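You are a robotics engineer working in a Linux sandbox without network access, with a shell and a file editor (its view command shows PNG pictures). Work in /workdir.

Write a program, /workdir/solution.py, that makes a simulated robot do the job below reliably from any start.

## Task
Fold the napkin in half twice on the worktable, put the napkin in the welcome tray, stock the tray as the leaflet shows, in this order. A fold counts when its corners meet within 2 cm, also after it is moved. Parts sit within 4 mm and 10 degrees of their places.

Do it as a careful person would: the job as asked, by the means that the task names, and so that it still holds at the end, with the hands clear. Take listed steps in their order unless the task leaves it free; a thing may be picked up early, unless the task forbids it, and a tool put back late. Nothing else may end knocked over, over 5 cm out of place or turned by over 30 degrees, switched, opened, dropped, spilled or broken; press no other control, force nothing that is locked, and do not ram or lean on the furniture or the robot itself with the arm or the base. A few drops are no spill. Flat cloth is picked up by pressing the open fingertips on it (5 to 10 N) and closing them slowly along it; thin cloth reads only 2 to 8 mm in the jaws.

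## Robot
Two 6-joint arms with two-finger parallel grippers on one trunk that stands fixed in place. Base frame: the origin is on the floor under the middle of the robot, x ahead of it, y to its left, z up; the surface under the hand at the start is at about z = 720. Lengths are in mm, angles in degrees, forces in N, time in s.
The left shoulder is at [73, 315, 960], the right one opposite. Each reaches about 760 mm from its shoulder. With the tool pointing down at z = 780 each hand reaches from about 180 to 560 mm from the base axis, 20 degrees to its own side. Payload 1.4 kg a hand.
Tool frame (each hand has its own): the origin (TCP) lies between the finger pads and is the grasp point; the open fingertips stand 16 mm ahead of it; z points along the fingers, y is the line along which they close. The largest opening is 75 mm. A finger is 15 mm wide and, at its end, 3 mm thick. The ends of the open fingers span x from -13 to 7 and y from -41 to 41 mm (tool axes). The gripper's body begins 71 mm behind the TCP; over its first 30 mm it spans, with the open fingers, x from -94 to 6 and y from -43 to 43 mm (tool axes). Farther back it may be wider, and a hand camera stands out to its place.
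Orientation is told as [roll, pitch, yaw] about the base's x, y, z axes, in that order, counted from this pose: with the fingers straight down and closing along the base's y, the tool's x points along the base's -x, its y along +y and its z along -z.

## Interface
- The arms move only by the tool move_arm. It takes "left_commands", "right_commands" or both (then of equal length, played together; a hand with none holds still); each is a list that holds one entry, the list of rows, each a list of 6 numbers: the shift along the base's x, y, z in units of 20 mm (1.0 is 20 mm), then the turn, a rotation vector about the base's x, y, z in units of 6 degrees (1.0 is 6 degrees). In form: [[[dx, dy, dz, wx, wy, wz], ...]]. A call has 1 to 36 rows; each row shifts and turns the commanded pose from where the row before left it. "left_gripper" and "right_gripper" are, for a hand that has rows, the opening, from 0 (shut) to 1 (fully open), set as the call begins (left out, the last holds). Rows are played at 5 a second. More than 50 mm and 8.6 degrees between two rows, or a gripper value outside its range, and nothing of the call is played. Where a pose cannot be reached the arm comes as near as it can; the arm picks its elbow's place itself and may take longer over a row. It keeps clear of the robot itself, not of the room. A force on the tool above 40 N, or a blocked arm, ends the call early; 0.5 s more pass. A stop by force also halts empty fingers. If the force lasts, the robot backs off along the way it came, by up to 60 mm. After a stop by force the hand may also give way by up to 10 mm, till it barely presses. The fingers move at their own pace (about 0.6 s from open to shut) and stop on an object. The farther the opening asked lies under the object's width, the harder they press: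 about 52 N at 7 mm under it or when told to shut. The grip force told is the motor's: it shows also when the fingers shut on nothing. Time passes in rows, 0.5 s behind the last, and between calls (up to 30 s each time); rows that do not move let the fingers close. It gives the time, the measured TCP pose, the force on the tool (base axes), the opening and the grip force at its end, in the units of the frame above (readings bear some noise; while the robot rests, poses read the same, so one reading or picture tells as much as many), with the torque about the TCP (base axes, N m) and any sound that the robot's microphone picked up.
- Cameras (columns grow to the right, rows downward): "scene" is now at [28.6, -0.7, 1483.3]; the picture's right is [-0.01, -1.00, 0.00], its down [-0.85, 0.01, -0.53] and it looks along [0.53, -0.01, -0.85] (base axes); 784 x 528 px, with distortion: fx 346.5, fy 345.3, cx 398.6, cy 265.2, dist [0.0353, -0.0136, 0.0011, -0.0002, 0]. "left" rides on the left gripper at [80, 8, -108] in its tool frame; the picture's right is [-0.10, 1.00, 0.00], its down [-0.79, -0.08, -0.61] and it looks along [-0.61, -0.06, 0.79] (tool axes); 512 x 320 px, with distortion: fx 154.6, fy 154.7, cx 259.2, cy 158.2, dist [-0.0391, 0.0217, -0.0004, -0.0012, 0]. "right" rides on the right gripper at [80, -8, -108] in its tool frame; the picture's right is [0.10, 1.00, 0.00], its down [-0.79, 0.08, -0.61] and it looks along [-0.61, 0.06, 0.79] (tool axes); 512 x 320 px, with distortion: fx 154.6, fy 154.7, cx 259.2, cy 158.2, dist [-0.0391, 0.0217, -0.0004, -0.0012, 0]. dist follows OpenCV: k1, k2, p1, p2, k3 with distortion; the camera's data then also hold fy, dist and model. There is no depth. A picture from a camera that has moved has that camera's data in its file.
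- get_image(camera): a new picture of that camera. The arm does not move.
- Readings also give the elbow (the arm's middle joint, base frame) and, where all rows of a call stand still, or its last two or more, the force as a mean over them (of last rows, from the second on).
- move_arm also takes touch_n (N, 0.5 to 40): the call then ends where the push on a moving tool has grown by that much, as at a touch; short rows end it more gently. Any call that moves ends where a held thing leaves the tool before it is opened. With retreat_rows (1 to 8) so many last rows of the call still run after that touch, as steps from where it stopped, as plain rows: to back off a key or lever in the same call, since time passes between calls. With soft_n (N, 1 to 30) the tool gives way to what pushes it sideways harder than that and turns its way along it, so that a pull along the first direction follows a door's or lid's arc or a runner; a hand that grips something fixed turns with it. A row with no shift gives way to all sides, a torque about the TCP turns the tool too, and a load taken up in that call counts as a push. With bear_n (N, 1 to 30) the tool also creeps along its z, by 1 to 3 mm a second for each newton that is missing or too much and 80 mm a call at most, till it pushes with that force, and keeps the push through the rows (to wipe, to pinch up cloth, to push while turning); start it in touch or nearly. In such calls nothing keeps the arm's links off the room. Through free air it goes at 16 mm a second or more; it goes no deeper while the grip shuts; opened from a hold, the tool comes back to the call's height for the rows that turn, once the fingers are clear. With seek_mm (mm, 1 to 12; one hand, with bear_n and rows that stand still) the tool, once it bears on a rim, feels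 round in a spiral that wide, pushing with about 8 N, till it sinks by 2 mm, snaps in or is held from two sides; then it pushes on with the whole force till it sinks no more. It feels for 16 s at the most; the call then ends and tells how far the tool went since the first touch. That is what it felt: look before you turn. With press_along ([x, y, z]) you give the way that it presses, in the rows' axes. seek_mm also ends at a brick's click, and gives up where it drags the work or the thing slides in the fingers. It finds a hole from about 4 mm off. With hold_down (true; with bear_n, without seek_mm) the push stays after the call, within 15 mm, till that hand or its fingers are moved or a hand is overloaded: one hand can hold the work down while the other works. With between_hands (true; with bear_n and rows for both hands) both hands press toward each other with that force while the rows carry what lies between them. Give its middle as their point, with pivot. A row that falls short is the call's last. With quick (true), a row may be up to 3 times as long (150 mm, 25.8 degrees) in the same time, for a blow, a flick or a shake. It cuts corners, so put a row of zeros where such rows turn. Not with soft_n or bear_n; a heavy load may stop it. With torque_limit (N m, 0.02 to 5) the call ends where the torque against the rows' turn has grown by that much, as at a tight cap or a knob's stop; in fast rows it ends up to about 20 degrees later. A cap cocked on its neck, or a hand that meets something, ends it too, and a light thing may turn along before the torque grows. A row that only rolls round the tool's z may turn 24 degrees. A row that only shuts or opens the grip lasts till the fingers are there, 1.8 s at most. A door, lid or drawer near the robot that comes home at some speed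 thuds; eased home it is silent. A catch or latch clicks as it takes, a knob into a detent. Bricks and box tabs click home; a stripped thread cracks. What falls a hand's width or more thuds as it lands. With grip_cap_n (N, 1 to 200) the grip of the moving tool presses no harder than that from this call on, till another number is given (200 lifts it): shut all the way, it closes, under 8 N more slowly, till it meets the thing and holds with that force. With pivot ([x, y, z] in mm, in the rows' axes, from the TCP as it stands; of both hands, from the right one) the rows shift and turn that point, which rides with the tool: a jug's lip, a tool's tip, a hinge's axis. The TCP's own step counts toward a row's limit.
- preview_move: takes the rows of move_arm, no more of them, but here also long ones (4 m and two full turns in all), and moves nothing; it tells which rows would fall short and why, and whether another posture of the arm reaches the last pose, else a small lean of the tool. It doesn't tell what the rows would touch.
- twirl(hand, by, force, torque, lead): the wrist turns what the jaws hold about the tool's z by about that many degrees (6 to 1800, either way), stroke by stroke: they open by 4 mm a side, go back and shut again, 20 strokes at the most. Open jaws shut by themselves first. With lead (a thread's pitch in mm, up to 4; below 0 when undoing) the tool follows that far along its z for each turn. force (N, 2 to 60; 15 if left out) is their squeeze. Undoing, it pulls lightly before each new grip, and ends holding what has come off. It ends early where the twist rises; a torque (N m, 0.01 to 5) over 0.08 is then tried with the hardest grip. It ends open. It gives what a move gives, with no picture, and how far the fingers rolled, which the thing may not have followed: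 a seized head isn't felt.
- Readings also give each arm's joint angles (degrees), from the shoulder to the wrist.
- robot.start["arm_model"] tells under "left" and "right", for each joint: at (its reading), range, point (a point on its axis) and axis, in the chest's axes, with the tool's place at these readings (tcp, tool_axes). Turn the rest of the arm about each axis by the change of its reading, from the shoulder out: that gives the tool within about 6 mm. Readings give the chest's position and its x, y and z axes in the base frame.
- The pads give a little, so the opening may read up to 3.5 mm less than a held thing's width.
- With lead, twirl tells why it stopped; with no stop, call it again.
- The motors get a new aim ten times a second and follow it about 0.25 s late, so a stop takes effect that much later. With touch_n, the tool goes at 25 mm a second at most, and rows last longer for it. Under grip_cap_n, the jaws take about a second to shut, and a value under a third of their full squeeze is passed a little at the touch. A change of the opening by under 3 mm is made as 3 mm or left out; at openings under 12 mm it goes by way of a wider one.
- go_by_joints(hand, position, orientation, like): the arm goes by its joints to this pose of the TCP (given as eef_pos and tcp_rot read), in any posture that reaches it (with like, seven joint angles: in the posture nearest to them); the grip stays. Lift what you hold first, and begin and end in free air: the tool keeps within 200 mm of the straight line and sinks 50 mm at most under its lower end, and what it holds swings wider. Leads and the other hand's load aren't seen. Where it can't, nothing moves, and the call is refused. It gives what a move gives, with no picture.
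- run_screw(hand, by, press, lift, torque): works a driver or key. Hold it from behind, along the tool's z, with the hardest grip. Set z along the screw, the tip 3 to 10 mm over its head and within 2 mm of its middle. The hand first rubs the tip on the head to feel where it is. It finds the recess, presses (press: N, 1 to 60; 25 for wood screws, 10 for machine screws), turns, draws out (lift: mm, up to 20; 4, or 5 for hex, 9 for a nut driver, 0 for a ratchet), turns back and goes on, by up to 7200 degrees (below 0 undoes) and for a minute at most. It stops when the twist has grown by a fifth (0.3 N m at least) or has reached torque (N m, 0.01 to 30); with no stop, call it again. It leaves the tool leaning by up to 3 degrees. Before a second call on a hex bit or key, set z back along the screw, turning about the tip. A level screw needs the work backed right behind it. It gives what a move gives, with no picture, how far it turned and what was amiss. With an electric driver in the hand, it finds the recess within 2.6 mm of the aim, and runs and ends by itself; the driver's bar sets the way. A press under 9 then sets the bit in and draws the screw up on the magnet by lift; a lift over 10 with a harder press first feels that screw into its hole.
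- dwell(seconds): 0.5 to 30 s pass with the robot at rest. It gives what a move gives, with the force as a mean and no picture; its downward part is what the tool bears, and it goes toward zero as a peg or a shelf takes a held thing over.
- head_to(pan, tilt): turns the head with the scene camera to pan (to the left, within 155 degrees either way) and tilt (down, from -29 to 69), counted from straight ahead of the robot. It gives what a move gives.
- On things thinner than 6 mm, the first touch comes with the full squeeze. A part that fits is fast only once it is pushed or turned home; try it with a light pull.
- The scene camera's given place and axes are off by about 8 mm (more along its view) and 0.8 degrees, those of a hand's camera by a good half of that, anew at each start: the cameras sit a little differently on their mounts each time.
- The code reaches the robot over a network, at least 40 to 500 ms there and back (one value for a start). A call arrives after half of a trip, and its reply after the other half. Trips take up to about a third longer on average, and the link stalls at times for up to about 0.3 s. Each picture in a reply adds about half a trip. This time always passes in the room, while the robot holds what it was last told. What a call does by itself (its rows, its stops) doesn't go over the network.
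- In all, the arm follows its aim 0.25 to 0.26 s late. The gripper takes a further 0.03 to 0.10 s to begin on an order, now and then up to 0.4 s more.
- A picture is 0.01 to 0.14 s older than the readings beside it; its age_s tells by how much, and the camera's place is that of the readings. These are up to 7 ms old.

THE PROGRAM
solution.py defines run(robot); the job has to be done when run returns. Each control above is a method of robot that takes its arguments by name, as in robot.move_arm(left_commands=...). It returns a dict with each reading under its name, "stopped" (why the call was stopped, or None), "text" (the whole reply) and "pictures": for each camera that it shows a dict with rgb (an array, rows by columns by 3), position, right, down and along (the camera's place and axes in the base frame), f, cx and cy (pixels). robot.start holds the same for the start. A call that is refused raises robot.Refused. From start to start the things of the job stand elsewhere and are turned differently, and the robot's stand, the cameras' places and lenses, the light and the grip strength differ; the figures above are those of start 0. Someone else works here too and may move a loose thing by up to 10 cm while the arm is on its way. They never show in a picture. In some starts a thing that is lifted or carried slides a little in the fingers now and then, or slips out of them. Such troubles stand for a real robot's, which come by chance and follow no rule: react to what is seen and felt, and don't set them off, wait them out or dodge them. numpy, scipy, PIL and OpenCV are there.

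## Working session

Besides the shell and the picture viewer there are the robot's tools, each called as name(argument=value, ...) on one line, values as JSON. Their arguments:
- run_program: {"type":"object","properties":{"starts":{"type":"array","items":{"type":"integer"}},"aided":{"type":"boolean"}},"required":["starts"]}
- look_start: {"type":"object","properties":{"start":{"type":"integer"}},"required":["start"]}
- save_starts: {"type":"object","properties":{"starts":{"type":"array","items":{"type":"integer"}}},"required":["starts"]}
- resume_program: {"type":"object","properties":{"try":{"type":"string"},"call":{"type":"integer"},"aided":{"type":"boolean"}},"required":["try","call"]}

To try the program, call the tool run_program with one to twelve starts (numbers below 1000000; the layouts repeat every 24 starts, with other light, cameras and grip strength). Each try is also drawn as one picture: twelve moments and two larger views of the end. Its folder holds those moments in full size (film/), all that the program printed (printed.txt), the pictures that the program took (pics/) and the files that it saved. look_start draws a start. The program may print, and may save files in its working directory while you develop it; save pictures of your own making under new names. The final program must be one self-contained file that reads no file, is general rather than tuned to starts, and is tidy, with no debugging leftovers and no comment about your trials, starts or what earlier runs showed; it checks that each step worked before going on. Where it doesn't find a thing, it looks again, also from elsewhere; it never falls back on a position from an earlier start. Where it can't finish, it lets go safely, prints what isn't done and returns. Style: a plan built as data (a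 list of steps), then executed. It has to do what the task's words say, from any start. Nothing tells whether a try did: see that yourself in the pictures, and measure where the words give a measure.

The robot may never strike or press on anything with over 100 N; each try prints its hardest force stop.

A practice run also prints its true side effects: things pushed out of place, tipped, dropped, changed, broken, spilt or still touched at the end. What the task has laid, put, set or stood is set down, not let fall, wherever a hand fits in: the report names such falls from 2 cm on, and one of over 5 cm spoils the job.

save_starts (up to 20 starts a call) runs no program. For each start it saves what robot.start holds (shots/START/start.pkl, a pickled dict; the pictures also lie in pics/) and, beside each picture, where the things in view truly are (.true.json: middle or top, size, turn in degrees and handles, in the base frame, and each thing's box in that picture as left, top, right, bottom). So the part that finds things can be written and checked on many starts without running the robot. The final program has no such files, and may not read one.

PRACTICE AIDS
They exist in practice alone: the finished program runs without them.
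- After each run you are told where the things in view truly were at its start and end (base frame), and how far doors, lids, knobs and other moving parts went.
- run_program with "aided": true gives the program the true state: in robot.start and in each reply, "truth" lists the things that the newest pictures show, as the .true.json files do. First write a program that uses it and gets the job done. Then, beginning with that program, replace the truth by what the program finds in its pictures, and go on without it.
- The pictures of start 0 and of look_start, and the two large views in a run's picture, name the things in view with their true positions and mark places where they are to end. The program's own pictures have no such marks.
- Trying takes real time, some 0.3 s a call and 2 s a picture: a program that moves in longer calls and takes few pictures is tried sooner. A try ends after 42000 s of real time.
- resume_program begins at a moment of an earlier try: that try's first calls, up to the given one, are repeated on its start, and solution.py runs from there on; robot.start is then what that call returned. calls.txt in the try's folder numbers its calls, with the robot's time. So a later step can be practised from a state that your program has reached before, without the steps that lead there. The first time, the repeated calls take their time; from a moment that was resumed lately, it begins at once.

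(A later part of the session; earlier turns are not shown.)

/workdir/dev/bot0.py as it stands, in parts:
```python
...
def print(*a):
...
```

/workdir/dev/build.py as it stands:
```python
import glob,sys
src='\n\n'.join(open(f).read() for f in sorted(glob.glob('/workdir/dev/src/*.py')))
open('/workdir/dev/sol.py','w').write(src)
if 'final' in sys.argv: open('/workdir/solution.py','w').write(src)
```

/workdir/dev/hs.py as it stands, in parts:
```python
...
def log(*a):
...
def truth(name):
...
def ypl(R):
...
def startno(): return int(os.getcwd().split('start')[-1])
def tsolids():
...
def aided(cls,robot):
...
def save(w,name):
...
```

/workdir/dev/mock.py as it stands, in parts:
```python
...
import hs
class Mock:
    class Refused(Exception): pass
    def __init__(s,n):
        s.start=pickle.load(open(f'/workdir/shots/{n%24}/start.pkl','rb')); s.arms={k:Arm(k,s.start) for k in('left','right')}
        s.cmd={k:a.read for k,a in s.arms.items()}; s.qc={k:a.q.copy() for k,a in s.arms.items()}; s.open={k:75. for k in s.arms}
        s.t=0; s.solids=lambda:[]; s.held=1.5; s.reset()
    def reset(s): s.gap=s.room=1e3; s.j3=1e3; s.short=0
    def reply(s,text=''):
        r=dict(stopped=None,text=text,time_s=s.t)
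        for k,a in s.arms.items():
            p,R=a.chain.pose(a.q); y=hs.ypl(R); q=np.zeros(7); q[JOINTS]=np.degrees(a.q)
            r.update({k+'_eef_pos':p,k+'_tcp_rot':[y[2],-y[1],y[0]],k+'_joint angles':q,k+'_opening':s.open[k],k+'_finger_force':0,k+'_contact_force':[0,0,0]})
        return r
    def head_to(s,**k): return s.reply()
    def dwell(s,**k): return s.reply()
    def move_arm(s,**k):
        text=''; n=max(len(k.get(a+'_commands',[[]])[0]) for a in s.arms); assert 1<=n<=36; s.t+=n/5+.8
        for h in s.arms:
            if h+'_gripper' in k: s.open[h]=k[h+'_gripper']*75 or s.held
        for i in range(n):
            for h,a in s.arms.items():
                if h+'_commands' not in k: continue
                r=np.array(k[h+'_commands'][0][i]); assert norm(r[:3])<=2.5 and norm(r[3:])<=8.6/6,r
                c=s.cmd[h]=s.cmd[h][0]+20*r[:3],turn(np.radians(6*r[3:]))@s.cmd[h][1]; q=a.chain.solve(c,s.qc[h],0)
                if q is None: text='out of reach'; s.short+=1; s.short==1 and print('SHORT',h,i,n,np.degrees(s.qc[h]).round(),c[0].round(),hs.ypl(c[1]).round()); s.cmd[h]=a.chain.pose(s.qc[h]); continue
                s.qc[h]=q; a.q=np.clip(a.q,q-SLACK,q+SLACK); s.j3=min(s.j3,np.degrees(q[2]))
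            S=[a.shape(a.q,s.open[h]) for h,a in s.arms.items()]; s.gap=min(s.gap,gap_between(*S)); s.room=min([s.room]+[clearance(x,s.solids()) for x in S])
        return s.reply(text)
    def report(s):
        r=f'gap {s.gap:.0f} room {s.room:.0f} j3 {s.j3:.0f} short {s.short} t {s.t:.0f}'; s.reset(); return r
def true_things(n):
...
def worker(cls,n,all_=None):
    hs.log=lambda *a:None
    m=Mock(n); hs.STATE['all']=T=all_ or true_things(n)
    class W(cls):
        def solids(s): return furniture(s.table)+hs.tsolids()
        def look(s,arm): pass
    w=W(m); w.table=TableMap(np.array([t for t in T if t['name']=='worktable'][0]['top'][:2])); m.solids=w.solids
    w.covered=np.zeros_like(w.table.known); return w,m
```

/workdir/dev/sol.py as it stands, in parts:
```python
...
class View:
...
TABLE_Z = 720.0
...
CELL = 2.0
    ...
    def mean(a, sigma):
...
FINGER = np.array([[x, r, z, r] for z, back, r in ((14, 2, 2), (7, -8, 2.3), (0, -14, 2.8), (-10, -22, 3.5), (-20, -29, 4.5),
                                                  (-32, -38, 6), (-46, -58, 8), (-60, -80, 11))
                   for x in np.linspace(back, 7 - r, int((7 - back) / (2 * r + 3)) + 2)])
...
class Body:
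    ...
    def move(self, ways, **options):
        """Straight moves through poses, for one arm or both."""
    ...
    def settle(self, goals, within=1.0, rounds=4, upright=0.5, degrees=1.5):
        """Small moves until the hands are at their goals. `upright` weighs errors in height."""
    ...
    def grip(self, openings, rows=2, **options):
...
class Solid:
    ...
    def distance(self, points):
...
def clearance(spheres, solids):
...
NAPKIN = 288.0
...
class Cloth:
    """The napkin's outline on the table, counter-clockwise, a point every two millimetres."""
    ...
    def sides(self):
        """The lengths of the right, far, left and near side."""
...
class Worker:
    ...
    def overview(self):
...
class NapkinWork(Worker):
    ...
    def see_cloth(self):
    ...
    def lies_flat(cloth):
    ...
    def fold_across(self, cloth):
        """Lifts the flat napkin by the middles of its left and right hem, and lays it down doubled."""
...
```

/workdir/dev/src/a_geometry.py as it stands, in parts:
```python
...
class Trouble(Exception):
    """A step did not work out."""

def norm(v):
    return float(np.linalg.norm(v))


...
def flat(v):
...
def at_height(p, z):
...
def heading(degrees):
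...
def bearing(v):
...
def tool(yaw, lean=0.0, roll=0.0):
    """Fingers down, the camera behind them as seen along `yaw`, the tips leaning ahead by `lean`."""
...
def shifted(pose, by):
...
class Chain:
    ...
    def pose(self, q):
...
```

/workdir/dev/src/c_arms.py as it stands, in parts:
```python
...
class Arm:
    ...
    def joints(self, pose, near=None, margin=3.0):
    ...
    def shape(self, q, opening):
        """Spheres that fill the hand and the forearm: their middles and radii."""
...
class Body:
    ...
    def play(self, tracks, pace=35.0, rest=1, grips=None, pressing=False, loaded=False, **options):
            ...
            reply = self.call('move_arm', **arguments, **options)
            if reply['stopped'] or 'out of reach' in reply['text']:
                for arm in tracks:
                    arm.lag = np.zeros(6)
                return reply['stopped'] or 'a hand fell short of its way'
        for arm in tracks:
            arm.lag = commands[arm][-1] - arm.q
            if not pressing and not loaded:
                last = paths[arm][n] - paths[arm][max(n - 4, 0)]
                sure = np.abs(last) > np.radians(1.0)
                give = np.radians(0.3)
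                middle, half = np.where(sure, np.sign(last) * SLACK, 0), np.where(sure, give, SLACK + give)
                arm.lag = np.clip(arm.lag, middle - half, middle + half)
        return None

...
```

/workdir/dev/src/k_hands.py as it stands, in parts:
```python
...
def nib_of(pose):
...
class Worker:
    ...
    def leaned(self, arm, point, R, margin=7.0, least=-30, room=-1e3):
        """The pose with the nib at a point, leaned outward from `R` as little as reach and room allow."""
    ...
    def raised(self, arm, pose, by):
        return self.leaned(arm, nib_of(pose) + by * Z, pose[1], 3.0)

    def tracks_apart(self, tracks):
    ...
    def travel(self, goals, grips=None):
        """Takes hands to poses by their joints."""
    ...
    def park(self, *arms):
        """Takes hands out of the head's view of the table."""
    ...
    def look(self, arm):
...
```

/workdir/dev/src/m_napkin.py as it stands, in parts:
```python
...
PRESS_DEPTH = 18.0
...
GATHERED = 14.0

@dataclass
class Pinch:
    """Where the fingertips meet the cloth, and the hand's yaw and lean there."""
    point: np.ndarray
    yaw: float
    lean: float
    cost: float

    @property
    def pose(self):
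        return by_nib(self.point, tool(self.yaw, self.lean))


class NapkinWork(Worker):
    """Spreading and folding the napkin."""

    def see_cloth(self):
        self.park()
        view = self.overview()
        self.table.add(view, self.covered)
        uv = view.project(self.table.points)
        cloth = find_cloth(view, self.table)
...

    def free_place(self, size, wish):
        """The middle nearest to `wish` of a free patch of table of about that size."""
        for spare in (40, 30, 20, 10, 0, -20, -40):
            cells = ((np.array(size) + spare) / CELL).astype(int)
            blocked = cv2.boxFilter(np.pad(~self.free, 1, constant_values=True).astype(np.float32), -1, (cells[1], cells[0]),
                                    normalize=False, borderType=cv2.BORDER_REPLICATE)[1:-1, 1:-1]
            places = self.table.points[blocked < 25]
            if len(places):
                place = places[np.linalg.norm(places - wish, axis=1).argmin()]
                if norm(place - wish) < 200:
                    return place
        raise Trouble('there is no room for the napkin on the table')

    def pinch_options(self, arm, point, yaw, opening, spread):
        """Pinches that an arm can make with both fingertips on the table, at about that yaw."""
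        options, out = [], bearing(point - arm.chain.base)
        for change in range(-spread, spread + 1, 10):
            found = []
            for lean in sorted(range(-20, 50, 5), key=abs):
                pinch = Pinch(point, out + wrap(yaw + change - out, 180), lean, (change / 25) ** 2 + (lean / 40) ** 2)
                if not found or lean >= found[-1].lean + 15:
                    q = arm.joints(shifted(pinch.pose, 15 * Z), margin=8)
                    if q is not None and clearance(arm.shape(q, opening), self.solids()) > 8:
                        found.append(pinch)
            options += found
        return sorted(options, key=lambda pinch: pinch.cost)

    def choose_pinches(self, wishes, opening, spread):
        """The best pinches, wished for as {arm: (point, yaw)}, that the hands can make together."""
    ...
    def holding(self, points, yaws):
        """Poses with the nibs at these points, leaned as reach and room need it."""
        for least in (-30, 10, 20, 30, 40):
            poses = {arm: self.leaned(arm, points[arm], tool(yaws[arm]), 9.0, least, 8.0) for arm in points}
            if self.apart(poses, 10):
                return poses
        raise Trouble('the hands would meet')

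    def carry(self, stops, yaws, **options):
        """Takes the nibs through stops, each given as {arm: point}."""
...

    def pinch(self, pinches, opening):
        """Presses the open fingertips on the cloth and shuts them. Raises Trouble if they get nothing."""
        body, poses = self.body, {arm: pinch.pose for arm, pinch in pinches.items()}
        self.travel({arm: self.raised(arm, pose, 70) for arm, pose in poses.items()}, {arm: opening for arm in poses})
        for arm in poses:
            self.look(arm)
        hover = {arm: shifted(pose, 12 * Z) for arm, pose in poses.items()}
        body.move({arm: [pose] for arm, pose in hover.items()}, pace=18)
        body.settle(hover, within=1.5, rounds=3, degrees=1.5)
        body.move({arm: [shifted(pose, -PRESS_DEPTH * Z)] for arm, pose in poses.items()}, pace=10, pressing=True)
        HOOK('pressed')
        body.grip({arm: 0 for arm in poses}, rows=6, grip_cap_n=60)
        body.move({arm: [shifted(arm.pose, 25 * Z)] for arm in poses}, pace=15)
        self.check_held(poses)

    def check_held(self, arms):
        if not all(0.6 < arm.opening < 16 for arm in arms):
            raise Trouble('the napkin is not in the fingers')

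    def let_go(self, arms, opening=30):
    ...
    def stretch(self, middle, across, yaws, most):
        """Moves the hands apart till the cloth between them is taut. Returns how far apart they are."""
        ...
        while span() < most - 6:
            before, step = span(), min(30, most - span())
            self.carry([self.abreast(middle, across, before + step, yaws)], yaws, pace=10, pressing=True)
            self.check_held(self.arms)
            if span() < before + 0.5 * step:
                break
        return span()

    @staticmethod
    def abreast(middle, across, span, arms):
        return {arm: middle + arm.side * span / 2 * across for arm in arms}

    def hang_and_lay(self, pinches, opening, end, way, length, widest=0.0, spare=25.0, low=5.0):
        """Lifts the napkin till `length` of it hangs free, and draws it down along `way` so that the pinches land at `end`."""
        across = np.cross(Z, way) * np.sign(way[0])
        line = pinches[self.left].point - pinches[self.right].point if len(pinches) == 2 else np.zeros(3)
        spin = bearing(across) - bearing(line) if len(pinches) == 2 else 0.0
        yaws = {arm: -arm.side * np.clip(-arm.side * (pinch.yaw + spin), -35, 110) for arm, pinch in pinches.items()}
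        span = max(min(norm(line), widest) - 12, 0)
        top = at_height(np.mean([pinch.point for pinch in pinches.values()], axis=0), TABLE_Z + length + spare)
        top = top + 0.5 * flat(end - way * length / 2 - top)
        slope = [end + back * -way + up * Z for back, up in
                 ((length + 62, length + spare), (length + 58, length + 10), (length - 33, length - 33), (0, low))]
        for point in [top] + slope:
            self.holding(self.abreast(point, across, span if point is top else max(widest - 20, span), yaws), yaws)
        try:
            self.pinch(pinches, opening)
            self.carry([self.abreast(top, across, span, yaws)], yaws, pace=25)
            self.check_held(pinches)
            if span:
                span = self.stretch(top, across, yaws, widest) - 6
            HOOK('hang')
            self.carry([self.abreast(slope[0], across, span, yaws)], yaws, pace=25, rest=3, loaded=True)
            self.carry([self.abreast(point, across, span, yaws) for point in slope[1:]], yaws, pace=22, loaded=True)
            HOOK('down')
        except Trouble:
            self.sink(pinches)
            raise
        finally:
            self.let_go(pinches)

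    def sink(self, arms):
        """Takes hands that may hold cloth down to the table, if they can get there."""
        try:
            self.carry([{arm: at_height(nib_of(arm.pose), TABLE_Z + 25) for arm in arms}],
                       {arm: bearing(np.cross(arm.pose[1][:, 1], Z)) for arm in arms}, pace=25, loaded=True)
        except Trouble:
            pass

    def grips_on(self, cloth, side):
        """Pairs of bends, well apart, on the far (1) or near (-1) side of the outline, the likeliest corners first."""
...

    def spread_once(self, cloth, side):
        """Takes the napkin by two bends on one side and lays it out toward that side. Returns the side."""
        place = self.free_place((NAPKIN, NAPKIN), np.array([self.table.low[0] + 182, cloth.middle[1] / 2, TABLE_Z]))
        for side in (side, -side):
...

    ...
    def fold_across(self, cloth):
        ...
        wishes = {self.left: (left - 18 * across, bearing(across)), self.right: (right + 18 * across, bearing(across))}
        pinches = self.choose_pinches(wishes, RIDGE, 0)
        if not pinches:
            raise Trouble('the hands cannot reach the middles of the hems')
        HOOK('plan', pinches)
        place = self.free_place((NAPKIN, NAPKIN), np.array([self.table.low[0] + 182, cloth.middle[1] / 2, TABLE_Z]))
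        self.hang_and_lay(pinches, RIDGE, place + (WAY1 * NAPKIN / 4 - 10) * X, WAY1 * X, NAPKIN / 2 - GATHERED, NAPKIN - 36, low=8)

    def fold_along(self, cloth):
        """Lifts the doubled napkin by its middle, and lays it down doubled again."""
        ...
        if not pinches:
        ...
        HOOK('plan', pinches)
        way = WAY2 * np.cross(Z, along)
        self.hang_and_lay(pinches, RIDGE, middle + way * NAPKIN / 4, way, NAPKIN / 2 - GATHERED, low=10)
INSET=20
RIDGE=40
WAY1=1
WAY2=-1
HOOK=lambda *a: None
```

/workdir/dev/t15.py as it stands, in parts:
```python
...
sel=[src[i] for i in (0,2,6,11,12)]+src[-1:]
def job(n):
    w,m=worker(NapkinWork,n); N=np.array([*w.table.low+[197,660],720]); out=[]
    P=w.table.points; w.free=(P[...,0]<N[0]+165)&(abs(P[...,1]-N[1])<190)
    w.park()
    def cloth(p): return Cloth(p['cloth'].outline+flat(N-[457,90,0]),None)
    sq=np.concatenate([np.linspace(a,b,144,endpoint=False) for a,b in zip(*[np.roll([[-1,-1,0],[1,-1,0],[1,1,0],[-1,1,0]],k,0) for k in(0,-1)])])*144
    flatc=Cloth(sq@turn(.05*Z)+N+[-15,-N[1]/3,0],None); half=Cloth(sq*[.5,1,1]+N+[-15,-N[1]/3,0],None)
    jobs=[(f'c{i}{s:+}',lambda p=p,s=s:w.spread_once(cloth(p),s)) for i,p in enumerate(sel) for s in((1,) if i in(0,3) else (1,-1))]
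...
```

```bash
cd /workdir/dev; python - <<'E'
p='src/m_napkin.py'; s=open(p).read()
a=s.index("    def free_place("); b=s.index("    def pinch_options(")
s=s[:a]+'''    def free_places(self):
        """Middles of free patches of table for the open napkin, the roomiest and handiest first."""
        wish, found = np.array([self.table.low[0] + 182, 0, TABLE_Z]), []
        taken = np.pad(~self.free, 1, constant_values=True).astype(np.float32)
        for spare in (120, 100, 80, 60, 40, 20, 0, -20, -40):
            cells = ((NAPKIN + np.array([spare, min(spare, 30)])) / CELL).astype(int)
            blocked = cv2.boxFilter(taken, -1, tuple(cells), normalize=False, borderType=cv2.BORDER_REPLICATE)[1:-1, 1:-1]
            places = self.table.points[blocked < 25]
            if len(places):
                cost = np.linalg.norm((places - wish) * [2, 1, 1], axis=1) - spare - 2 * min(spare, 40)
                found.append((cost.min(), places[cost.argmin()]))
        if not found:
            raise Trouble('there is no room for the napkin on the table')
        return [place for _, place in sorted(found, key=lambda f: f[0])]

'''+s[b:]
a=s.index("    def hang_and_lay("); b=s.index("    def sink(")
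s=s[:a]+'''    def plan_lay(self, pinches, end, way, length, widest=0.0, spare=25.0, low=5.0):
        """How to lift the napkin till `length` of it hangs free, and to draw it down along `way` so that the pinches land at `end`."""
        across = np.cross(Z, way) * np.sign(way[0])
        spin = span = 0.0
        if len(pinches) == 2:
            line = pinches[self.left].point - pinches[self.right].point
            spin, span = bearing(across) - bearing(line), np.clip(norm(line) - 12, 160, widest - 12)
        top = at_height(np.mean([pinch.point for pinch in pinches.values()], axis=0), TABLE_Z + length + spare)
        top = top + 0.5 * flat(end - way * length / 2 - top)
        slope = [end - back * way + up * Z for back, up in
                 ((length + 62, length + spare), (length + 58, length + 10), (length - 33, length - 33), (0, low))]
        for share in (1.0, 0.6, 0.2):
            yaws = {arm: -arm.side * share * np.clip(-arm.side * (pinch.yaw + spin), -35, 110) for arm, pinch in pinches.items()}
            try:
                for point, apart in itertools.product([top] + slope, {span, widest}):
                    self.holding(self.abreast(point, across, apart, yaws), yaws)
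                return Lay(pinches, yaws, across, span, widest, top, slope)
            except Trouble:
                continue
        return None

    def lay(self, lay, opening):
        pinches, yaws, across, span = lay.pinches, lay.yaws, lay.across, lay.span
        HOOK('plan', pinches)
        self.approach(pinches, opening)
        try:
            self.pinch(pinches)
            self.carry([self.abreast(lay.top, across, span, yaws)], yaws, pace=25)
            self.check_held(pinches)
            if span:
                span = self.stretch(lay.top, across, yaws, lay.widest) - 6
            HOOK('hang')
            self.carry([self.abreast(lay.slope[0], across, span, yaws)], yaws, pace=25, rest=3, loaded=True)
            self.carry([self.abreast(point, across, span, yaws) for point in lay.slope[1:]], yaws, pace=22, loaded=True)
            HOOK('down')
        except Trouble:
            self.sink(pinches)
            raise
        finally:
            self.let_go(pinches)

'''+s[b:]
a=s.index("    def pinch(self"); b=s.index("    def check_held(")
s=s[:a]+'''    def approach(self, pinches, opening):
        """Brings open fingertips to just above the cloth."""
        self.travel({arm: self.raised(arm, pinch.pose, 70) for arm, pinch in pinches.items()}, {arm: opening for arm in pinches})
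        for arm in pinches:
            self.look(arm)
        hover = {arm: shifted(pinch.pose, 12 * Z) for arm, pinch in pinches.items()}
        self.body.move({arm: [pose] for arm, pose in hover.items()}, pace=18)
        self.body.settle(hover, within=1.5, rounds=3, degrees=1.5)

    def pinch(self, pinches):
        """Presses the fingertips on the cloth and shuts them. Raises Trouble if they get nothing."""
        self.body.move({arm: [shifted(pinch.pose, -PRESS_DEPTH * Z)] for arm, pinch in pinches.items()}, pace=10, pressing=True)
        HOOK('pressed')
        self.body.grip({arm: 0 for arm in pinches}, rows=6, grip_cap_n=60)
        self.body.move({arm: [shifted(arm.pose, 25 * Z)] for arm in pinches}, pace=15)
        self.check_held(pinches)

'''+s[b:]
a=s.index("    def spread_once("); b=s.index("    @staticmethod\n    def lies_flat")
s=s[:a]+'''    def two_hand_spreads(self, cloth, side):
        """Lays that take the napkin by two bends on one side and draw it out toward that side."""
        for bends in self.grips_on(cloth, side):
            wishes = {arm: (bend.point + INSET * bend.inward, bearing(bend.inward)) for arm, bend in zip(self.arms, bends)}
            pinches = self.choose_pinches(wishes, 50, 80)
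            for place in self.free_places()[:4] if pinches else []:
                yield self.plan_lay(pinches, place + side * (NAPKIN / 2 - 8) * X, side * X, NAPKIN - GATHERED, NAPKIN - 8, 65)

    def one_hand_spreads(self, cloth):
        """Lays that take the napkin by its sharpest tip and draw it out along the diagonal."""
        bends = [bend for bend in cloth.bends() if bend.point[0] > self.table.low[0] + 15]
        for bend in sorted(bends, key=lambda bend: bend.angle - 0.3 * norm(bend.point - cloth.middle))[:4]:
            for arm in sorted(self.arms, key=lambda arm: -arm.side * bend.point[1]):
                pinches = self.choose_pinches({arm: (bend.point + INSET * bend.inward, bearing(bend.inward))}, 50, 80)
                way = heading(45 * arm.side)
                for place in self.free_places()[:3] if pinches else []:
                    yield self.plan_lay(pinches, place + 160 * way, way, 1.3 * NAPKIN)

    def spread_once(self, cloth, side, one_hand=False):
        """Shakes out some of the napkin's folds by hanging it. Returns the side on which its lowest edge came to lie."""
        two = itertools.chain(self.two_hand_spreads(cloth, side), self.two_hand_spreads(cloth, -side))
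        one = self.one_hand_spreads(cloth)
        lay = first(itertools.chain(one, two) if one_hand else itertools.chain(two, one), 'the napkin offers no place to take it by')
        self.lay(lay, 50)
        return int(np.sign(lay.slope[0][0] - lay.slope[-1][0]))

'''+s[b:]
a=s.index("        pinches = self.choose_pinches(wishes, RIDGE, 0)"); b=s.index("    def fold_along(")
s=s[:a]+'''        pinches = self.choose_pinches(wishes, RIDGE, 0)
        lays = (self.plan_lay(pinches, place + (WAY1 * NAPKIN / 4 - 10) * X, WAY1 * X, NAPKIN / 2 - GATHERED, NAPKIN - 36, low=8)
                for place in self.free_places() if pinches)
        self.lay(first(lays, 'the hands cannot reach the middles of the hems'), RIDGE)

'''+s[b:]
a=s.index("        if not pinches:\n            raise Trouble('the hand cannot"); b=s.index("INSET=20")
s=s[:a]+'''        way = WAY2 * np.cross(Z, along)
        lay = pinches and self.plan_lay(pinches, middle + way * NAPKIN / 4, way, NAPKIN / 2 - GATHERED, low=10)
        self.lay(first([lay], 'the hand cannot reach the middle of the napkin'), RIDGE)
'''+s[b:]
s=s.replace('''class NapkinWork(Worker):''','''@dataclass
class Lay:
    """A planned lift of the napkin to `top`, and its way down through the points of `slope`."""
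    pinches: dict
    yaws: dict
    across: np.ndarray
    span: float
    widest: float
    top: np.ndarray
    slope: list


class NapkinWork(Worker):''')
open(p,'w').write(s)
p='src/a_geometry.py'; s=open(p).read()
s=s.replace('''def norm(v):''','''def first(candidates, complaint):
    """The first candidate that is not None."""
    for candidate in candidates:
        if candidate is not None:
            return candidate
    raise Trouble(complaint)


def norm(v):''',1)
open(p,'w').write(s)
p='src/k_hands.py'; s=open(p).read()
s=s.replace('''        return self.leaned(arm, nib_of(pose) + by * Z, pose[1], 3.0)
''','''        try:
            return self.leaned(arm, nib_of(pose) + by * Z, pose[1], 5.0, room=10.0)
        except Trouble:
            return self.leaned(arm, nib_of(pose) + by * Z, pose[1], 3.0)
''')
open(p,'w').write(s)
p='t15.py'; s=open(p).read()
s=s.replace("w.free=(P[...,0]<N[0]+165)&(abs(P[...,1]-N[1])<190)","w.free=np.min([x.distance(P+10*Z) for x in hs.tsolids()]+[x.distance(P+2*Z) for x in hs.tsolids()],axis=0)>3")
s=s.replace("N+[-15,-N[1]/3,0]","w.free_places()[0]")
s=s.replace("    w.park()\n","    w.park(); out.append(f'{n} places {[p[:2].round().tolist() for p in w.free_places()[:3]]}')\n",1)
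open(p,'w').write(s)
E
python build.py; time OMP_NUM_THREADS=1 python t15.py 0 2 7 14 8 12 20 16 2>&1 | cut -c1-200
```

```text
SHORT right 0 4 [17. 84. 27. 57. 89. 53.] [592. -93. 729.] [-36.   7.  11.]
SHORT left 0 4 [ 9. 84. 25. 63. 89. 44.] [594. 186. 730.] [35.  6. -7.]
SHORT left 0 4 [ 33.  85.  35.  17.  92. -28.] [629. -43. 717.] [-68.  35.  24.]
SHORT left 0 4 [ 40.  85.  27.  45.  93. -51.] [553. -55. 737.] [-93.  12.  20.]
SHORT left 0 4 [ 6. 84. 25. 58. 91.  4.] [613. 238. 727.] [-1. 14. -0.]
SHORT left 0 4 [ 6. 83. 27. 57. 91.  5.] [610. 235. 727.] [-2. 13.  0.]
SHORT right 1 4 [24. 89. 18. 41. 88. 29.] [630. -18. 755.] [-10.  27.  19.]
SHORT left 27 29 [15. 80. 33. 71. 91. 50.] [534. 142. 720.] [35. -1.  3.]
SHORT left 0 4 [ 5. 86. 23. 54. 88. 40.] [641. 217. 731.] [ 36.  13. -13.]
SHORT right 1 4 [18. 88. 20. 46. 87. 54.] [641. -64. 757.] [-38.  14.  25.]
SHORT left 0 4 [13. 87. 21. 75. 91. 48.] [545. 154. 732.] [35. -1.  1.]
SHORT left 26 28 [34. 70. 30. 78. 96. 77.] [476. -14. 800.] [43.  6.  1.]
0 places [[442.0, 46.0], [442.0, 36.0], [442.0, 26.0]]
0 c0+1 -1 [[(-90, 30), (117, 30)]] gap 38 room 4 j3 33 short 0 t 53 cpu 2
0 c1+1 -1 [[(43, 0), (-60, 0)]] gap 83 room -17 j3 32 short 0 t 91 cpu 1
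0 c1-1 1 [[(-68, 0), (-60, 0)]] gap 91 room -17 j3 30 short 0 t 133 cpu 2
0 c2+1 TROUBLE a hand fell short of its way [[(54, 0), (-40, 10)]] gap 82 room 7 j3 26 short 1 t 165
0 c4+1 TROUBLE a hand fell short of its way [[(54, 0), (-41, 0)]] gap 87 room 9 j3 25 short 1 t 126
2 places [[492.0, 76.0], [492.0, 66.0], [492.0, 56.0]]
2 c0+1 -1 [[(-90, 15), (97, 40)]] gap 28 room -19 j3 20 short 0 t 54 cpu 2
2 c1+1 TROUBLE a hand fell short of its way [[(43, 0), (-50, 0)]] gap 90 room -6 j3 23 short 1 t 88
2 c1-1 1 [[(-68, 0), (-50, 0)]] gap 93 room -6 j3 31 short 0 t 49 cpu 2
2 c2+1 -1 [[(54, 0), (-30, 40)]] gap 84 room -1 j3 28 short 0 t 91 cpu 2
2 c2-1 1 [[(54, 0), (55, 0)]] gap 107 room -1 j3 27 short 0 t 133 cpu 2
2 c3+1 -1 [[(69, 15), (-21, 10)]] gap 46 room -10 j3 14 short 0 t 174 cpu 1
2 c4+1 TROUBLE a hand fell short of its way [[(54, 0), (-31, 30)]] gap 86 room 4 j3 20 short 1 t 209
7 places [[492.0, -176.0], [492.0, -166.0], [492.0, -156.0]]
7 c0+1 TROUBLE a hand fell short of its way [[(-90, 25), (97, 30)]] gap 32 room -4 j3 31 short 1 t 45
7 c3+1 -1 [[(-51, 0), (-21, 0)]] gap 79 room -7 j3 33 short 0 t 221 cpu 2
7 f1 TROUBLE a hand fell short of its way [[(-93, 25), (87, 0)]] gap 31 room 22 j3 25 short 1 t 502
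14 places [[392.0, 16.0], [392.0, 6.0], [392.0, 0.0]]
14 c0+1 -1 [[(-80, 30), (127, 15)]] gap 25 room 3 j3 23 short 0 t 53 cpu 2
14 c1+1 TROUBLE a hand fell short of its way [[(43, 0), (-50, 0)]] gap 92 room 30 j3 21 short 1 t 86
14 c2+1 -1 [[(54, 0), (-40, 0)]] gap 97 room -13 j3 30 short 0 t 86 cpu 1
14 c2-1 1 [[(54, 0), (55, 0)]] gap 93 room -13 j3 34 short 0 t 128 cpu 2
14 c3+1 -1 [[(69, 15), (-21, 0)]] gap 64 room -10 j3 30 short 0 t 167 cpu 1
14 c4+1 -1 [[(54, 0), (-41, 0)]] gap 87 room -11 j3 30 short 0 t 207 cpu 1
14 c4-1 1 [[(54, 0), (48, -10)]] gap 77 room -11 j3 31 short 0 t 248 cpu 2
8 places [[442.0, -112.0], [442.0, -102.0], [442.0, -92.0]]
8 c1+1 TROUBLE a hand fell short of its way [[(43, 5), (-50, 0)]] gap 86 room 77 j3 30 short 1 t 61
12 places [[480.0, 124.0], [492.0, 114.0], [492.0, 104.0]]
12 c0+1 -1 [[(11, 10), (97, 40)]] gap 26 room -23 j3 19 short 0 t 55 cpu 8
12 c2+1 -1 [[(54, 0), (30, 25)]] gap 142 room -11 j3 22 short 0 t 182 cpu 2
12 c2-1 1 [[(54, 0), (30, 25)]] gap 143 room -12 j3 22 short 0 t 222 cpu 3
12 c3+1 -1 [[(69, 5), (-21, 10)]] gap 62 room -12 j3 28 short 0 t 263 cpu 2
12 c4+1 -1 [[(54, 0), (78, 0)]] gap 103 room -5 j3 37 short 0 t 306 cpu 3
12 c4-1 1 [[(54, 0), (78, 0)]] gap 94 room -5 j3 29 short 0 t 352 cpu 2
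12 c5+1 TROUBLE a hand fell short of its way [[(-2, 0)]] gap 254 room 2 j3 25 short 1 t 384
12 c5-1 TROUBLE a hand fell short of its way [[(-2, 0)]] gap 252 room 3 j3 27 short 1 t 37
12 flat+ TROUBLE a hand fell short of its way [[(22, 30), (-8, 35)]] gap 136 room -6 j3 18 short 1 t 39
20 places [[466.0, -62.0], [476.0, -52.0], [482.0, -38.0]]
20 c0+1 1 [[(-100, 30), (23, 30)]] gap 28 room -6 j3 28 short 0 t 52 cpu 18
20 c3+1 1 [[(-111, 0), (-31, 35)]] gap 39 room 3 j3 34 short 0 t 270 cpu 6
20 flat+ 1 [[(-48, 0), (-48, 15)]] gap 98 room -1 j3 31 short 0 t 472 cpu 7
20 flat- 1 [[(-48, 0), (-48, 15)]] gap 98 room -1 j3 31 short 0 t 513 cpu 2
16 places [[392.0, 0.0], [392.0, 0.0], [392.0, 0.0]]
16 c0+1 -1 [[(-90, 30), (117, 30)]] gap 37 room -10 j3 28 short 0 t 52 cpu 2
16 c1+1 TROUBLE a hand fell short of its way [[(43, 0), (-50, 0)]] gap 93 room 39 j3 33 short 1 t 84
16 c2+1 -1 [[(54, 0), (-40, 0)]] gap 97 room -13 j3 28 short 0 t 85 cpu 1
16 c2-1 1 [[(54, 0), (55, 0)]] gap 92 room -13 j3 36 short 0 t 127 cpu 2
16 c4+1 -1 [[(54, 0), (-41, 0)]] gap 87 room -6 j3 28 short 0 t 213 cpu 1
16 c4-1 1 [[(54, 0), (48, -10)]] gap 77 room -6 j3 36 short 0 t 254 cpu 2
real	2m1.642s
user	3m34.478s
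sys	0m0.728s
```

```bash
cd /workdir/dev; python - <<'E'
p='mock.py'; s=open(p).read()
s=s.replace("s.room=min([s.room]+[clearance(x,s.solids()) for x in S])","s.near(S)")
s=s.replace("    def report(s):\n        r=f'gap {s.gap:.0f} room {s.room:.0f} j3","""    def near(s,S):
        for (c,r),h in zip(S,s.arms):
            for j,x in enumerate(s.solids()):
                d=x.distance(c)-r
                if d.min()<s.room:
                    s.room=d.min(); s.why=f"({h} {NAMES[d.argmin()]} vs {j}@{x.centre.round()} nib {nib_of(s.arms[h].chain.pose(s.arms[h].q)).round()} in {[f.name for f in traceback.extract_stack() if 'sol.py' in f.filename][-7:-3]})"
    def report(s):
        r=f'gap {s.gap:.0f} room {s.room:.0f} {s.why if s.room<4 else ""} j3""")
s=s.replace("class Mock:","import traceback\nNAMES=['finger']*2*len(FINGER)+['body']*9+['neck','m1','m2','wrist','rod','rod','cam']+['fore']*7\nclass Mock:")
s=s.replace("c[0].round(),hs.ypl(c[1]).round());","c[0].round(),hs.ypl(c[1]).round(),'belief err',s.w and [(x.chain.pose(x.q+x.lag)[0]-c0[h][0]).round() for x in s.w.arms if x.name==h],[f.name for f in traceback.extract_stack() if 'sol.py' in f.filename][-6:-2]);")
s=s.replace("        text=''; n=","        c0=dict(s.cmd); text=''; n=").replace("m.solids=w.solids","m.solids=w.solids; m.w=w")
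open(p,'w').write(s)
E
time OMP_NUM_THREADS=1 python t15.py 2 14 2>&1 | cut -c1-260
```

```text
SHORT left 0 4 [ 5. 86. 23. 54. 88. 40.] [641. 217. 731.] [ 36.  13. -13.] belief err [array([-4.,  1., 13.])] ['lay', 'let_go', 'move', 'follow']
SHORT right 1 4 [18. 88. 20. 46. 87. 54.] [641. -64. 757.] [-38.  14.  25.] belief err [array([-4.,  0., 16.])] ['lay', 'let_go', 'move', 'follow']
SHORT left 0 4 [13. 87. 21. 75. 91. 48.] [545. 154. 732.] [35. -1.  1.] belief err [array([-4.,  1., 12.])] ['lay', 'let_go', 'move', 'follow']
2 places [[492.0, 76.0], [492.0, 66.0], [492.0, 56.0]]
2 c0+1 -1 [[(-90, 15), (97, 40)]] gap 28 room -19 (right cam vs 3@[ 565. -314.  734.] nib [542.  30. 702.] in ['spread_once', 'lay', 'pinch', 'move']) j3 20 short 0 t 54 cpu 3
2 c1+1 TROUBLE a hand fell short of its way [[(43, 0), (-50, 0)]] gap 90 room -6 (right finger vs 3@[ 565. -314.  734.] nib [503. -73. 703.] in ['spread_once', 'lay']) j3 23 short 1 t 88
2 c1-1 1 [[(-68, 0), (-50, 0)]] gap 93 room -6 (right finger vs 3@[ 565. -314.  734.] nib [503. -73. 702.] in ['spread_once', 'lay']) j3 31 short 0 t 49 cpu 2
2 c2+1 -1 [[(54, 0), (-30, 40)]] gap 84 room -1 (left finger vs 7@[565. 354. 753.] nib [543. 233. 702.] in ['spread_once', 'lay', 'pinch', 'move']) j3 28 short 0 t 91 cpu 2
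2 c2-1 1 [[(54, 0), (55, 0)]] gap 107 room -1 (left finger vs 7@[565. 354. 753.] nib [543. 233. 702.] in ['spread_once', 'lay', 'pinch', 'move']) j3 27 short 0 t 133 cpu 2
2 c3+1 -1 [[(69, 15), (-21, 10)]] gap 46 room -10 (left finger vs 6@[387. 305. 753.] nib [395. 234. 702.] in ['spread_once', 'lay', 'pinch', 'move']) j3 14 short 0 t 174 cpu 2
2 c4+1 TROUBLE a hand fell short of its way [[(54, 0), (-31, 30)]] gap 86 room 4  j3 20 short 1 t 209
14 places [[392.0, 16.0], [392.0, 6.0], [392.0, 0.0]]
14 c0+1 -1 [[(-80, 30), (127, 15)]] gap 25 room 3 (left cam vs 7@[439. 336. 753.] nib [415. 176. 706.] in ['spread_once', 'lay', 'pinch', 'move']) j3 23 short 0 t 53 cpu 2
14 c1+1 TROUBLE a hand fell short of its way [[(43, 0), (-50, 0)]] gap 92 room 30  j3 21 short 1 t 86
14 c2+1 -1 [[(54, 0), (-40, 0)]] gap 97 room -13 (left finger vs 5@[539. 293. 753.] nib [442. 233. 702.] in ['spread_once', 'lay', 'pinch', 'move']) j3 30 short 0 t 86 cpu 1
14 c2-1 1 [[(54, 0), (55, 0)]] gap 93 room -13 (left finger vs 5@[539. 293. 753.] nib [442. 233. 702.] in ['spread_once', 'lay', 'pinch', 'move']) j3 34 short 0 t 128 cpu 2
14 c3+1 -1 [[(69, 15), (-21, 0)]] gap 64 room -10 (left finger vs 6@[273. 306. 753.] nib [293. 234. 702.] in ['spread_once', 'lay', 'pinch', 'move']) j3 30 short 0 t 167 cpu 1
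14 c4+1 -1 [[(54, 0), (-41, 0)]] gap 87 room -11 (left finger vs 7@[439. 336. 753.] nib [426. 226. 702.] in ['spread_once', 'lay', 'pinch', 'move']) j3 30 short 0 t 207 cpu 1
14 c4-1 1 [[(54, 0), (48, -10)]] gap 77 room -11 (left finger vs 7@[439. 336. 753.] nib [426. 226. 702.] in ['spread_once', 'lay', 'pinch', 'move']) j3 31 short 0 t 248 cpu 2
real	0m24.676s
user	0m42.338s
sys	0m0.289s
```

```bash
cd /workdir/dev; cat > t16.py <<'E'
exec(open('t15.py').read().split('def job')[0])
w,m=worker(NapkinWork,14); N=np.array([*w.table.low+[197,660],720]); P=w.table.points; w.free=np.min([x.distance(P+10*Z) for x in hs.tsolids()],axis=0)>3
_m=m.move_arm
def mv(**k):
    print([f.name for f in traceback.extract_stack() if 'sol.py' in f.filename][1:-2],*[(x.chain.pose(x.q+x.lag)[0]-m.cmd[x.name][0]).round() for x in w.arms],np.degrees(w.left.q).round(),np.degrees(w.left.lag).round(1).tolist())
    return _m(**k)
m.move_arm=mv; w.park()
try: w.spread_once(Cloth(sel[1]['cloth'].outline+flat(N-[457,90,0]),None),1)
except Trouble as e: print(e)
E
python t16.py | cut -c1-200
```

```text
['travel', 'follow'] [-0.  0. -0.] [-0.  0.  0.] [12.  7. 94. 78. 90. 11.] [0.0, 0.0, 0.0, 0.0, 0.0, 0.0]
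['lay', 'approach', 'travel', 'follow'] [-0.  0. -0.] [-0.  0.  0.] [-71.   0.  99.  71.  90.  -1.] [-0.3, -1.1, 0.9, -0.7, -0.6, -0.6]
['lay', 'approach', 'move', 'follow'] [-0.  0. -0.] [-0.  0.  0.] [12. 40. 93. 48. 90. 54.] [0.3, 1.1, 0.9, -0.7, 0.6, 0.6]
['lay', 'pinch', 'move', 'follow'] [-0.  0. -0.] [-0.  0.  0.] [12. 47. 95. 38. 90. 54.] [0.3, 1.1, 0.9, -0.7, 0.6, 0.6]
['lay', 'pinch'] [-0.  0. -0.] [-0.  0.  0.] [12. 51. 96. 34. 90. 54.] [0.3, 1.1, 0.9, -0.7, 0.6, 0.6]
['lay', 'pinch', 'move', 'follow'] [-0.  0. -0.] [-0.  0.  0.] [12. 51. 96. 34. 90. 54.] [0.3, 1.1, 0.9, -0.7, 0.6, 0.6]
['lay', 'carry', 'move', 'follow'] [-0.  0. -0.] [-0.  0.  0.] [12. 47. 95. 37. 90. 54.] [0.3, -1.1, -0.9, 0.7, 0.6, 0.6]
['lay', 'stretch', 'carry', 'move', 'follow'] [-4.  1. 12.] [-0.  0.  0.] [15. 12. 71. 77. 88. 51.] [0.3, -0.8, -0.9, 0.7, -0.6, -0.6]
['lay', 'carry', 'move', 'follow'] [-4.  1. 12.] [-0.  0.  0.] [13. 12. 72. 77. 88. 49.] [-0.4, -1.8, 0.9, -0.7, -0.5, -0.7]
['lay', 'carry', 'move', 'follow'] [-4.  1. 12.] [-0.  0.  0.] [ 27. -31. 112.  77.  81.  63.] [1.2, -2.6, -1.0, 2.0, 1.3, 1.6]
['lay', 'let_go'] [-4.  1. 12.] [-0.  0.  0.] [13. 86. 21. 75. 90. 49.] [-0.4, -9.5, 17.9, -9.4, 0.5, -0.8]
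['lay', 'let_go', 'move', 'follow'] [-4.  1. 12.] [-0.  0.  0.] [13. 86. 21. 75. 90. 49.] [-0.4, -9.5, 17.9, -9.4, 0.5, -0.8]
SHORT left 0 4 [13. 87. 20. 76. 91. 48.] [545. 153. 732.] [35. -1.  1.] belief err [array([-4.,  1., 12.])] ['lay', 'let_go', 'move', 'follow']
a hand fell short of its way
```

```bash
cd /workdir/dev; python - <<'E'
p='src/c_arms.py'; s=open(p).read()
s=s.replace("""                last = paths[arm][n] - paths[arm][max(n - 4, 0)]
                sure = np.abs(last) > np.radians(1.0)
""","""                steps = np.diff(paths[arm][max(n - 4, 0):n + 1], axis=0)
                last = steps.sum(0)
                sure = (np.abs(last) > np.radians(1.0)) & (np.abs(steps).sum(0) < 1.01 * np.abs(last))
""")
open(p,'w').write(s)
p='src/m_napkin.py'; s=open(p).read()
s=s.replace("tool(yaws[arm]), 9.0, least, 8.0)","tool(yaws[arm]), 11.0, least, 8.0)").replace("q = arm.joints(shifted(pinch.pose, 15 * Z), margin=8)","q = arm.joints(shifted(pinch.pose, -8 * Z), margin=9)")
s=s.replace("if q is not None and clearance(arm.shape(q, opening), self.solids()) > 8:","if q is not None and clearance(arm.shape(q, opening), self.solids()) > 5:")
open(p,'w').write(s)
p='mock.py'; s=open(p).read()
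s=s.replace("d=x.distance(c)-r\n","d=x.distance(c+max(0,718-c[:,2].min())*Z)-r\n")
open(p,'w').write(s)
p='t15.py'; s=open(p).read()
s=s.replace("def cloth(p): return Cloth(p['cloth'].outline+flat(N-[457,90,0]),None)","def cloth(p): return Cloth(p['cloth'].outline+flat(N-[457,90,0] if p['n']<20 else w.free_places()[0]-[442,70,0]),None)")
open(p,'w').write(s)
E
python build.py; time OMP_NUM_THREADS=1 python t15.py 2 14 7 12 20 8 2>&1 | cut -c1-260
```

```text
2 places [[492.0, 76.0], [492.0, 66.0], [492.0, 56.0]]
14 places [[392.0, 16.0], [392.0, 6.0], [392.0, 0.0]]
7 places [[492.0, -176.0], [492.0, -166.0], [492.0, -156.0]]
12 places [[480.0, 124.0], [492.0, 114.0], [492.0, 104.0]]
20 places [[466.0, -62.0], [476.0, -52.0], [482.0, -38.0]]
8 places [[442.0, -112.0], [442.0, -102.0], [442.0, -92.0]]
real	1m24.037s
user	2m34.879s
sys	0m0.522s
```

```bash
cd /workdir; cat > dev/p_fold.py <<'E'
import sys; sys.path.insert(0,'/workdir/dev')
from hs import *
def gaps():
    oc=np.array(truth('napkin')['own_corners'],float); return [round(norm((oc[i]-oc[j])[:2])) for i,j in ((0,1),(2,3),(1,2),(3,0),(0,2),(1,3))]
@guarded
def run(robot):
    w=aided(NapkinWork,robot); k=startno()//24
    sol.RIDGE=[40,55,30][k%3]; sol.WAY1=[1,-1][k%2]
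    def hook(tag,pinches=None):
        if tag=='plan':
            STATE['pics'][-1]['poses']=[p.pose for p in pinches.values()]; log('PLAN',[(p.point.round(),round(p.yaw),p.lean) for p in pinches.values()]); return
        log('  ',tag,*[f'{a.name[0]} open {a.opening} nib {nib_of(a.pose)}' for a in w.arms])
        if tag!='pressed' and stage: w.overview(); STATE['pics'][-1]['tag']=tag
    sol.HOOK=hook; side=[1,-1][k//2%2]; stage=0
    def see(tag):
        c=w.see_cloth(); STATE['pics'][-1]['cloth']=c; log('SEE',tag,'area',round(c.area/NAPKIN**2,2),'sides',c.sides().round(),'true',truth('napkin')['lies_open'],gaps()); return c
    for i in range(8):
        c=see('spread')
        if w.lies_flat(c): break
        try: side=w.spread_once(c,side)
        except Trouble as e: log('TROUBLE',e,[a.opening for a in w.arms]); side=-side
    else: return
    save(w,'flat'); stage=1
    w.fold_across(c); c=see('fold1'); save(w,'half')
    w.fold_along(c); c=see('fold2'); save(w,'quarter')
E
cp dev/p_fold.py solution.py
```

```text
(no output)
```

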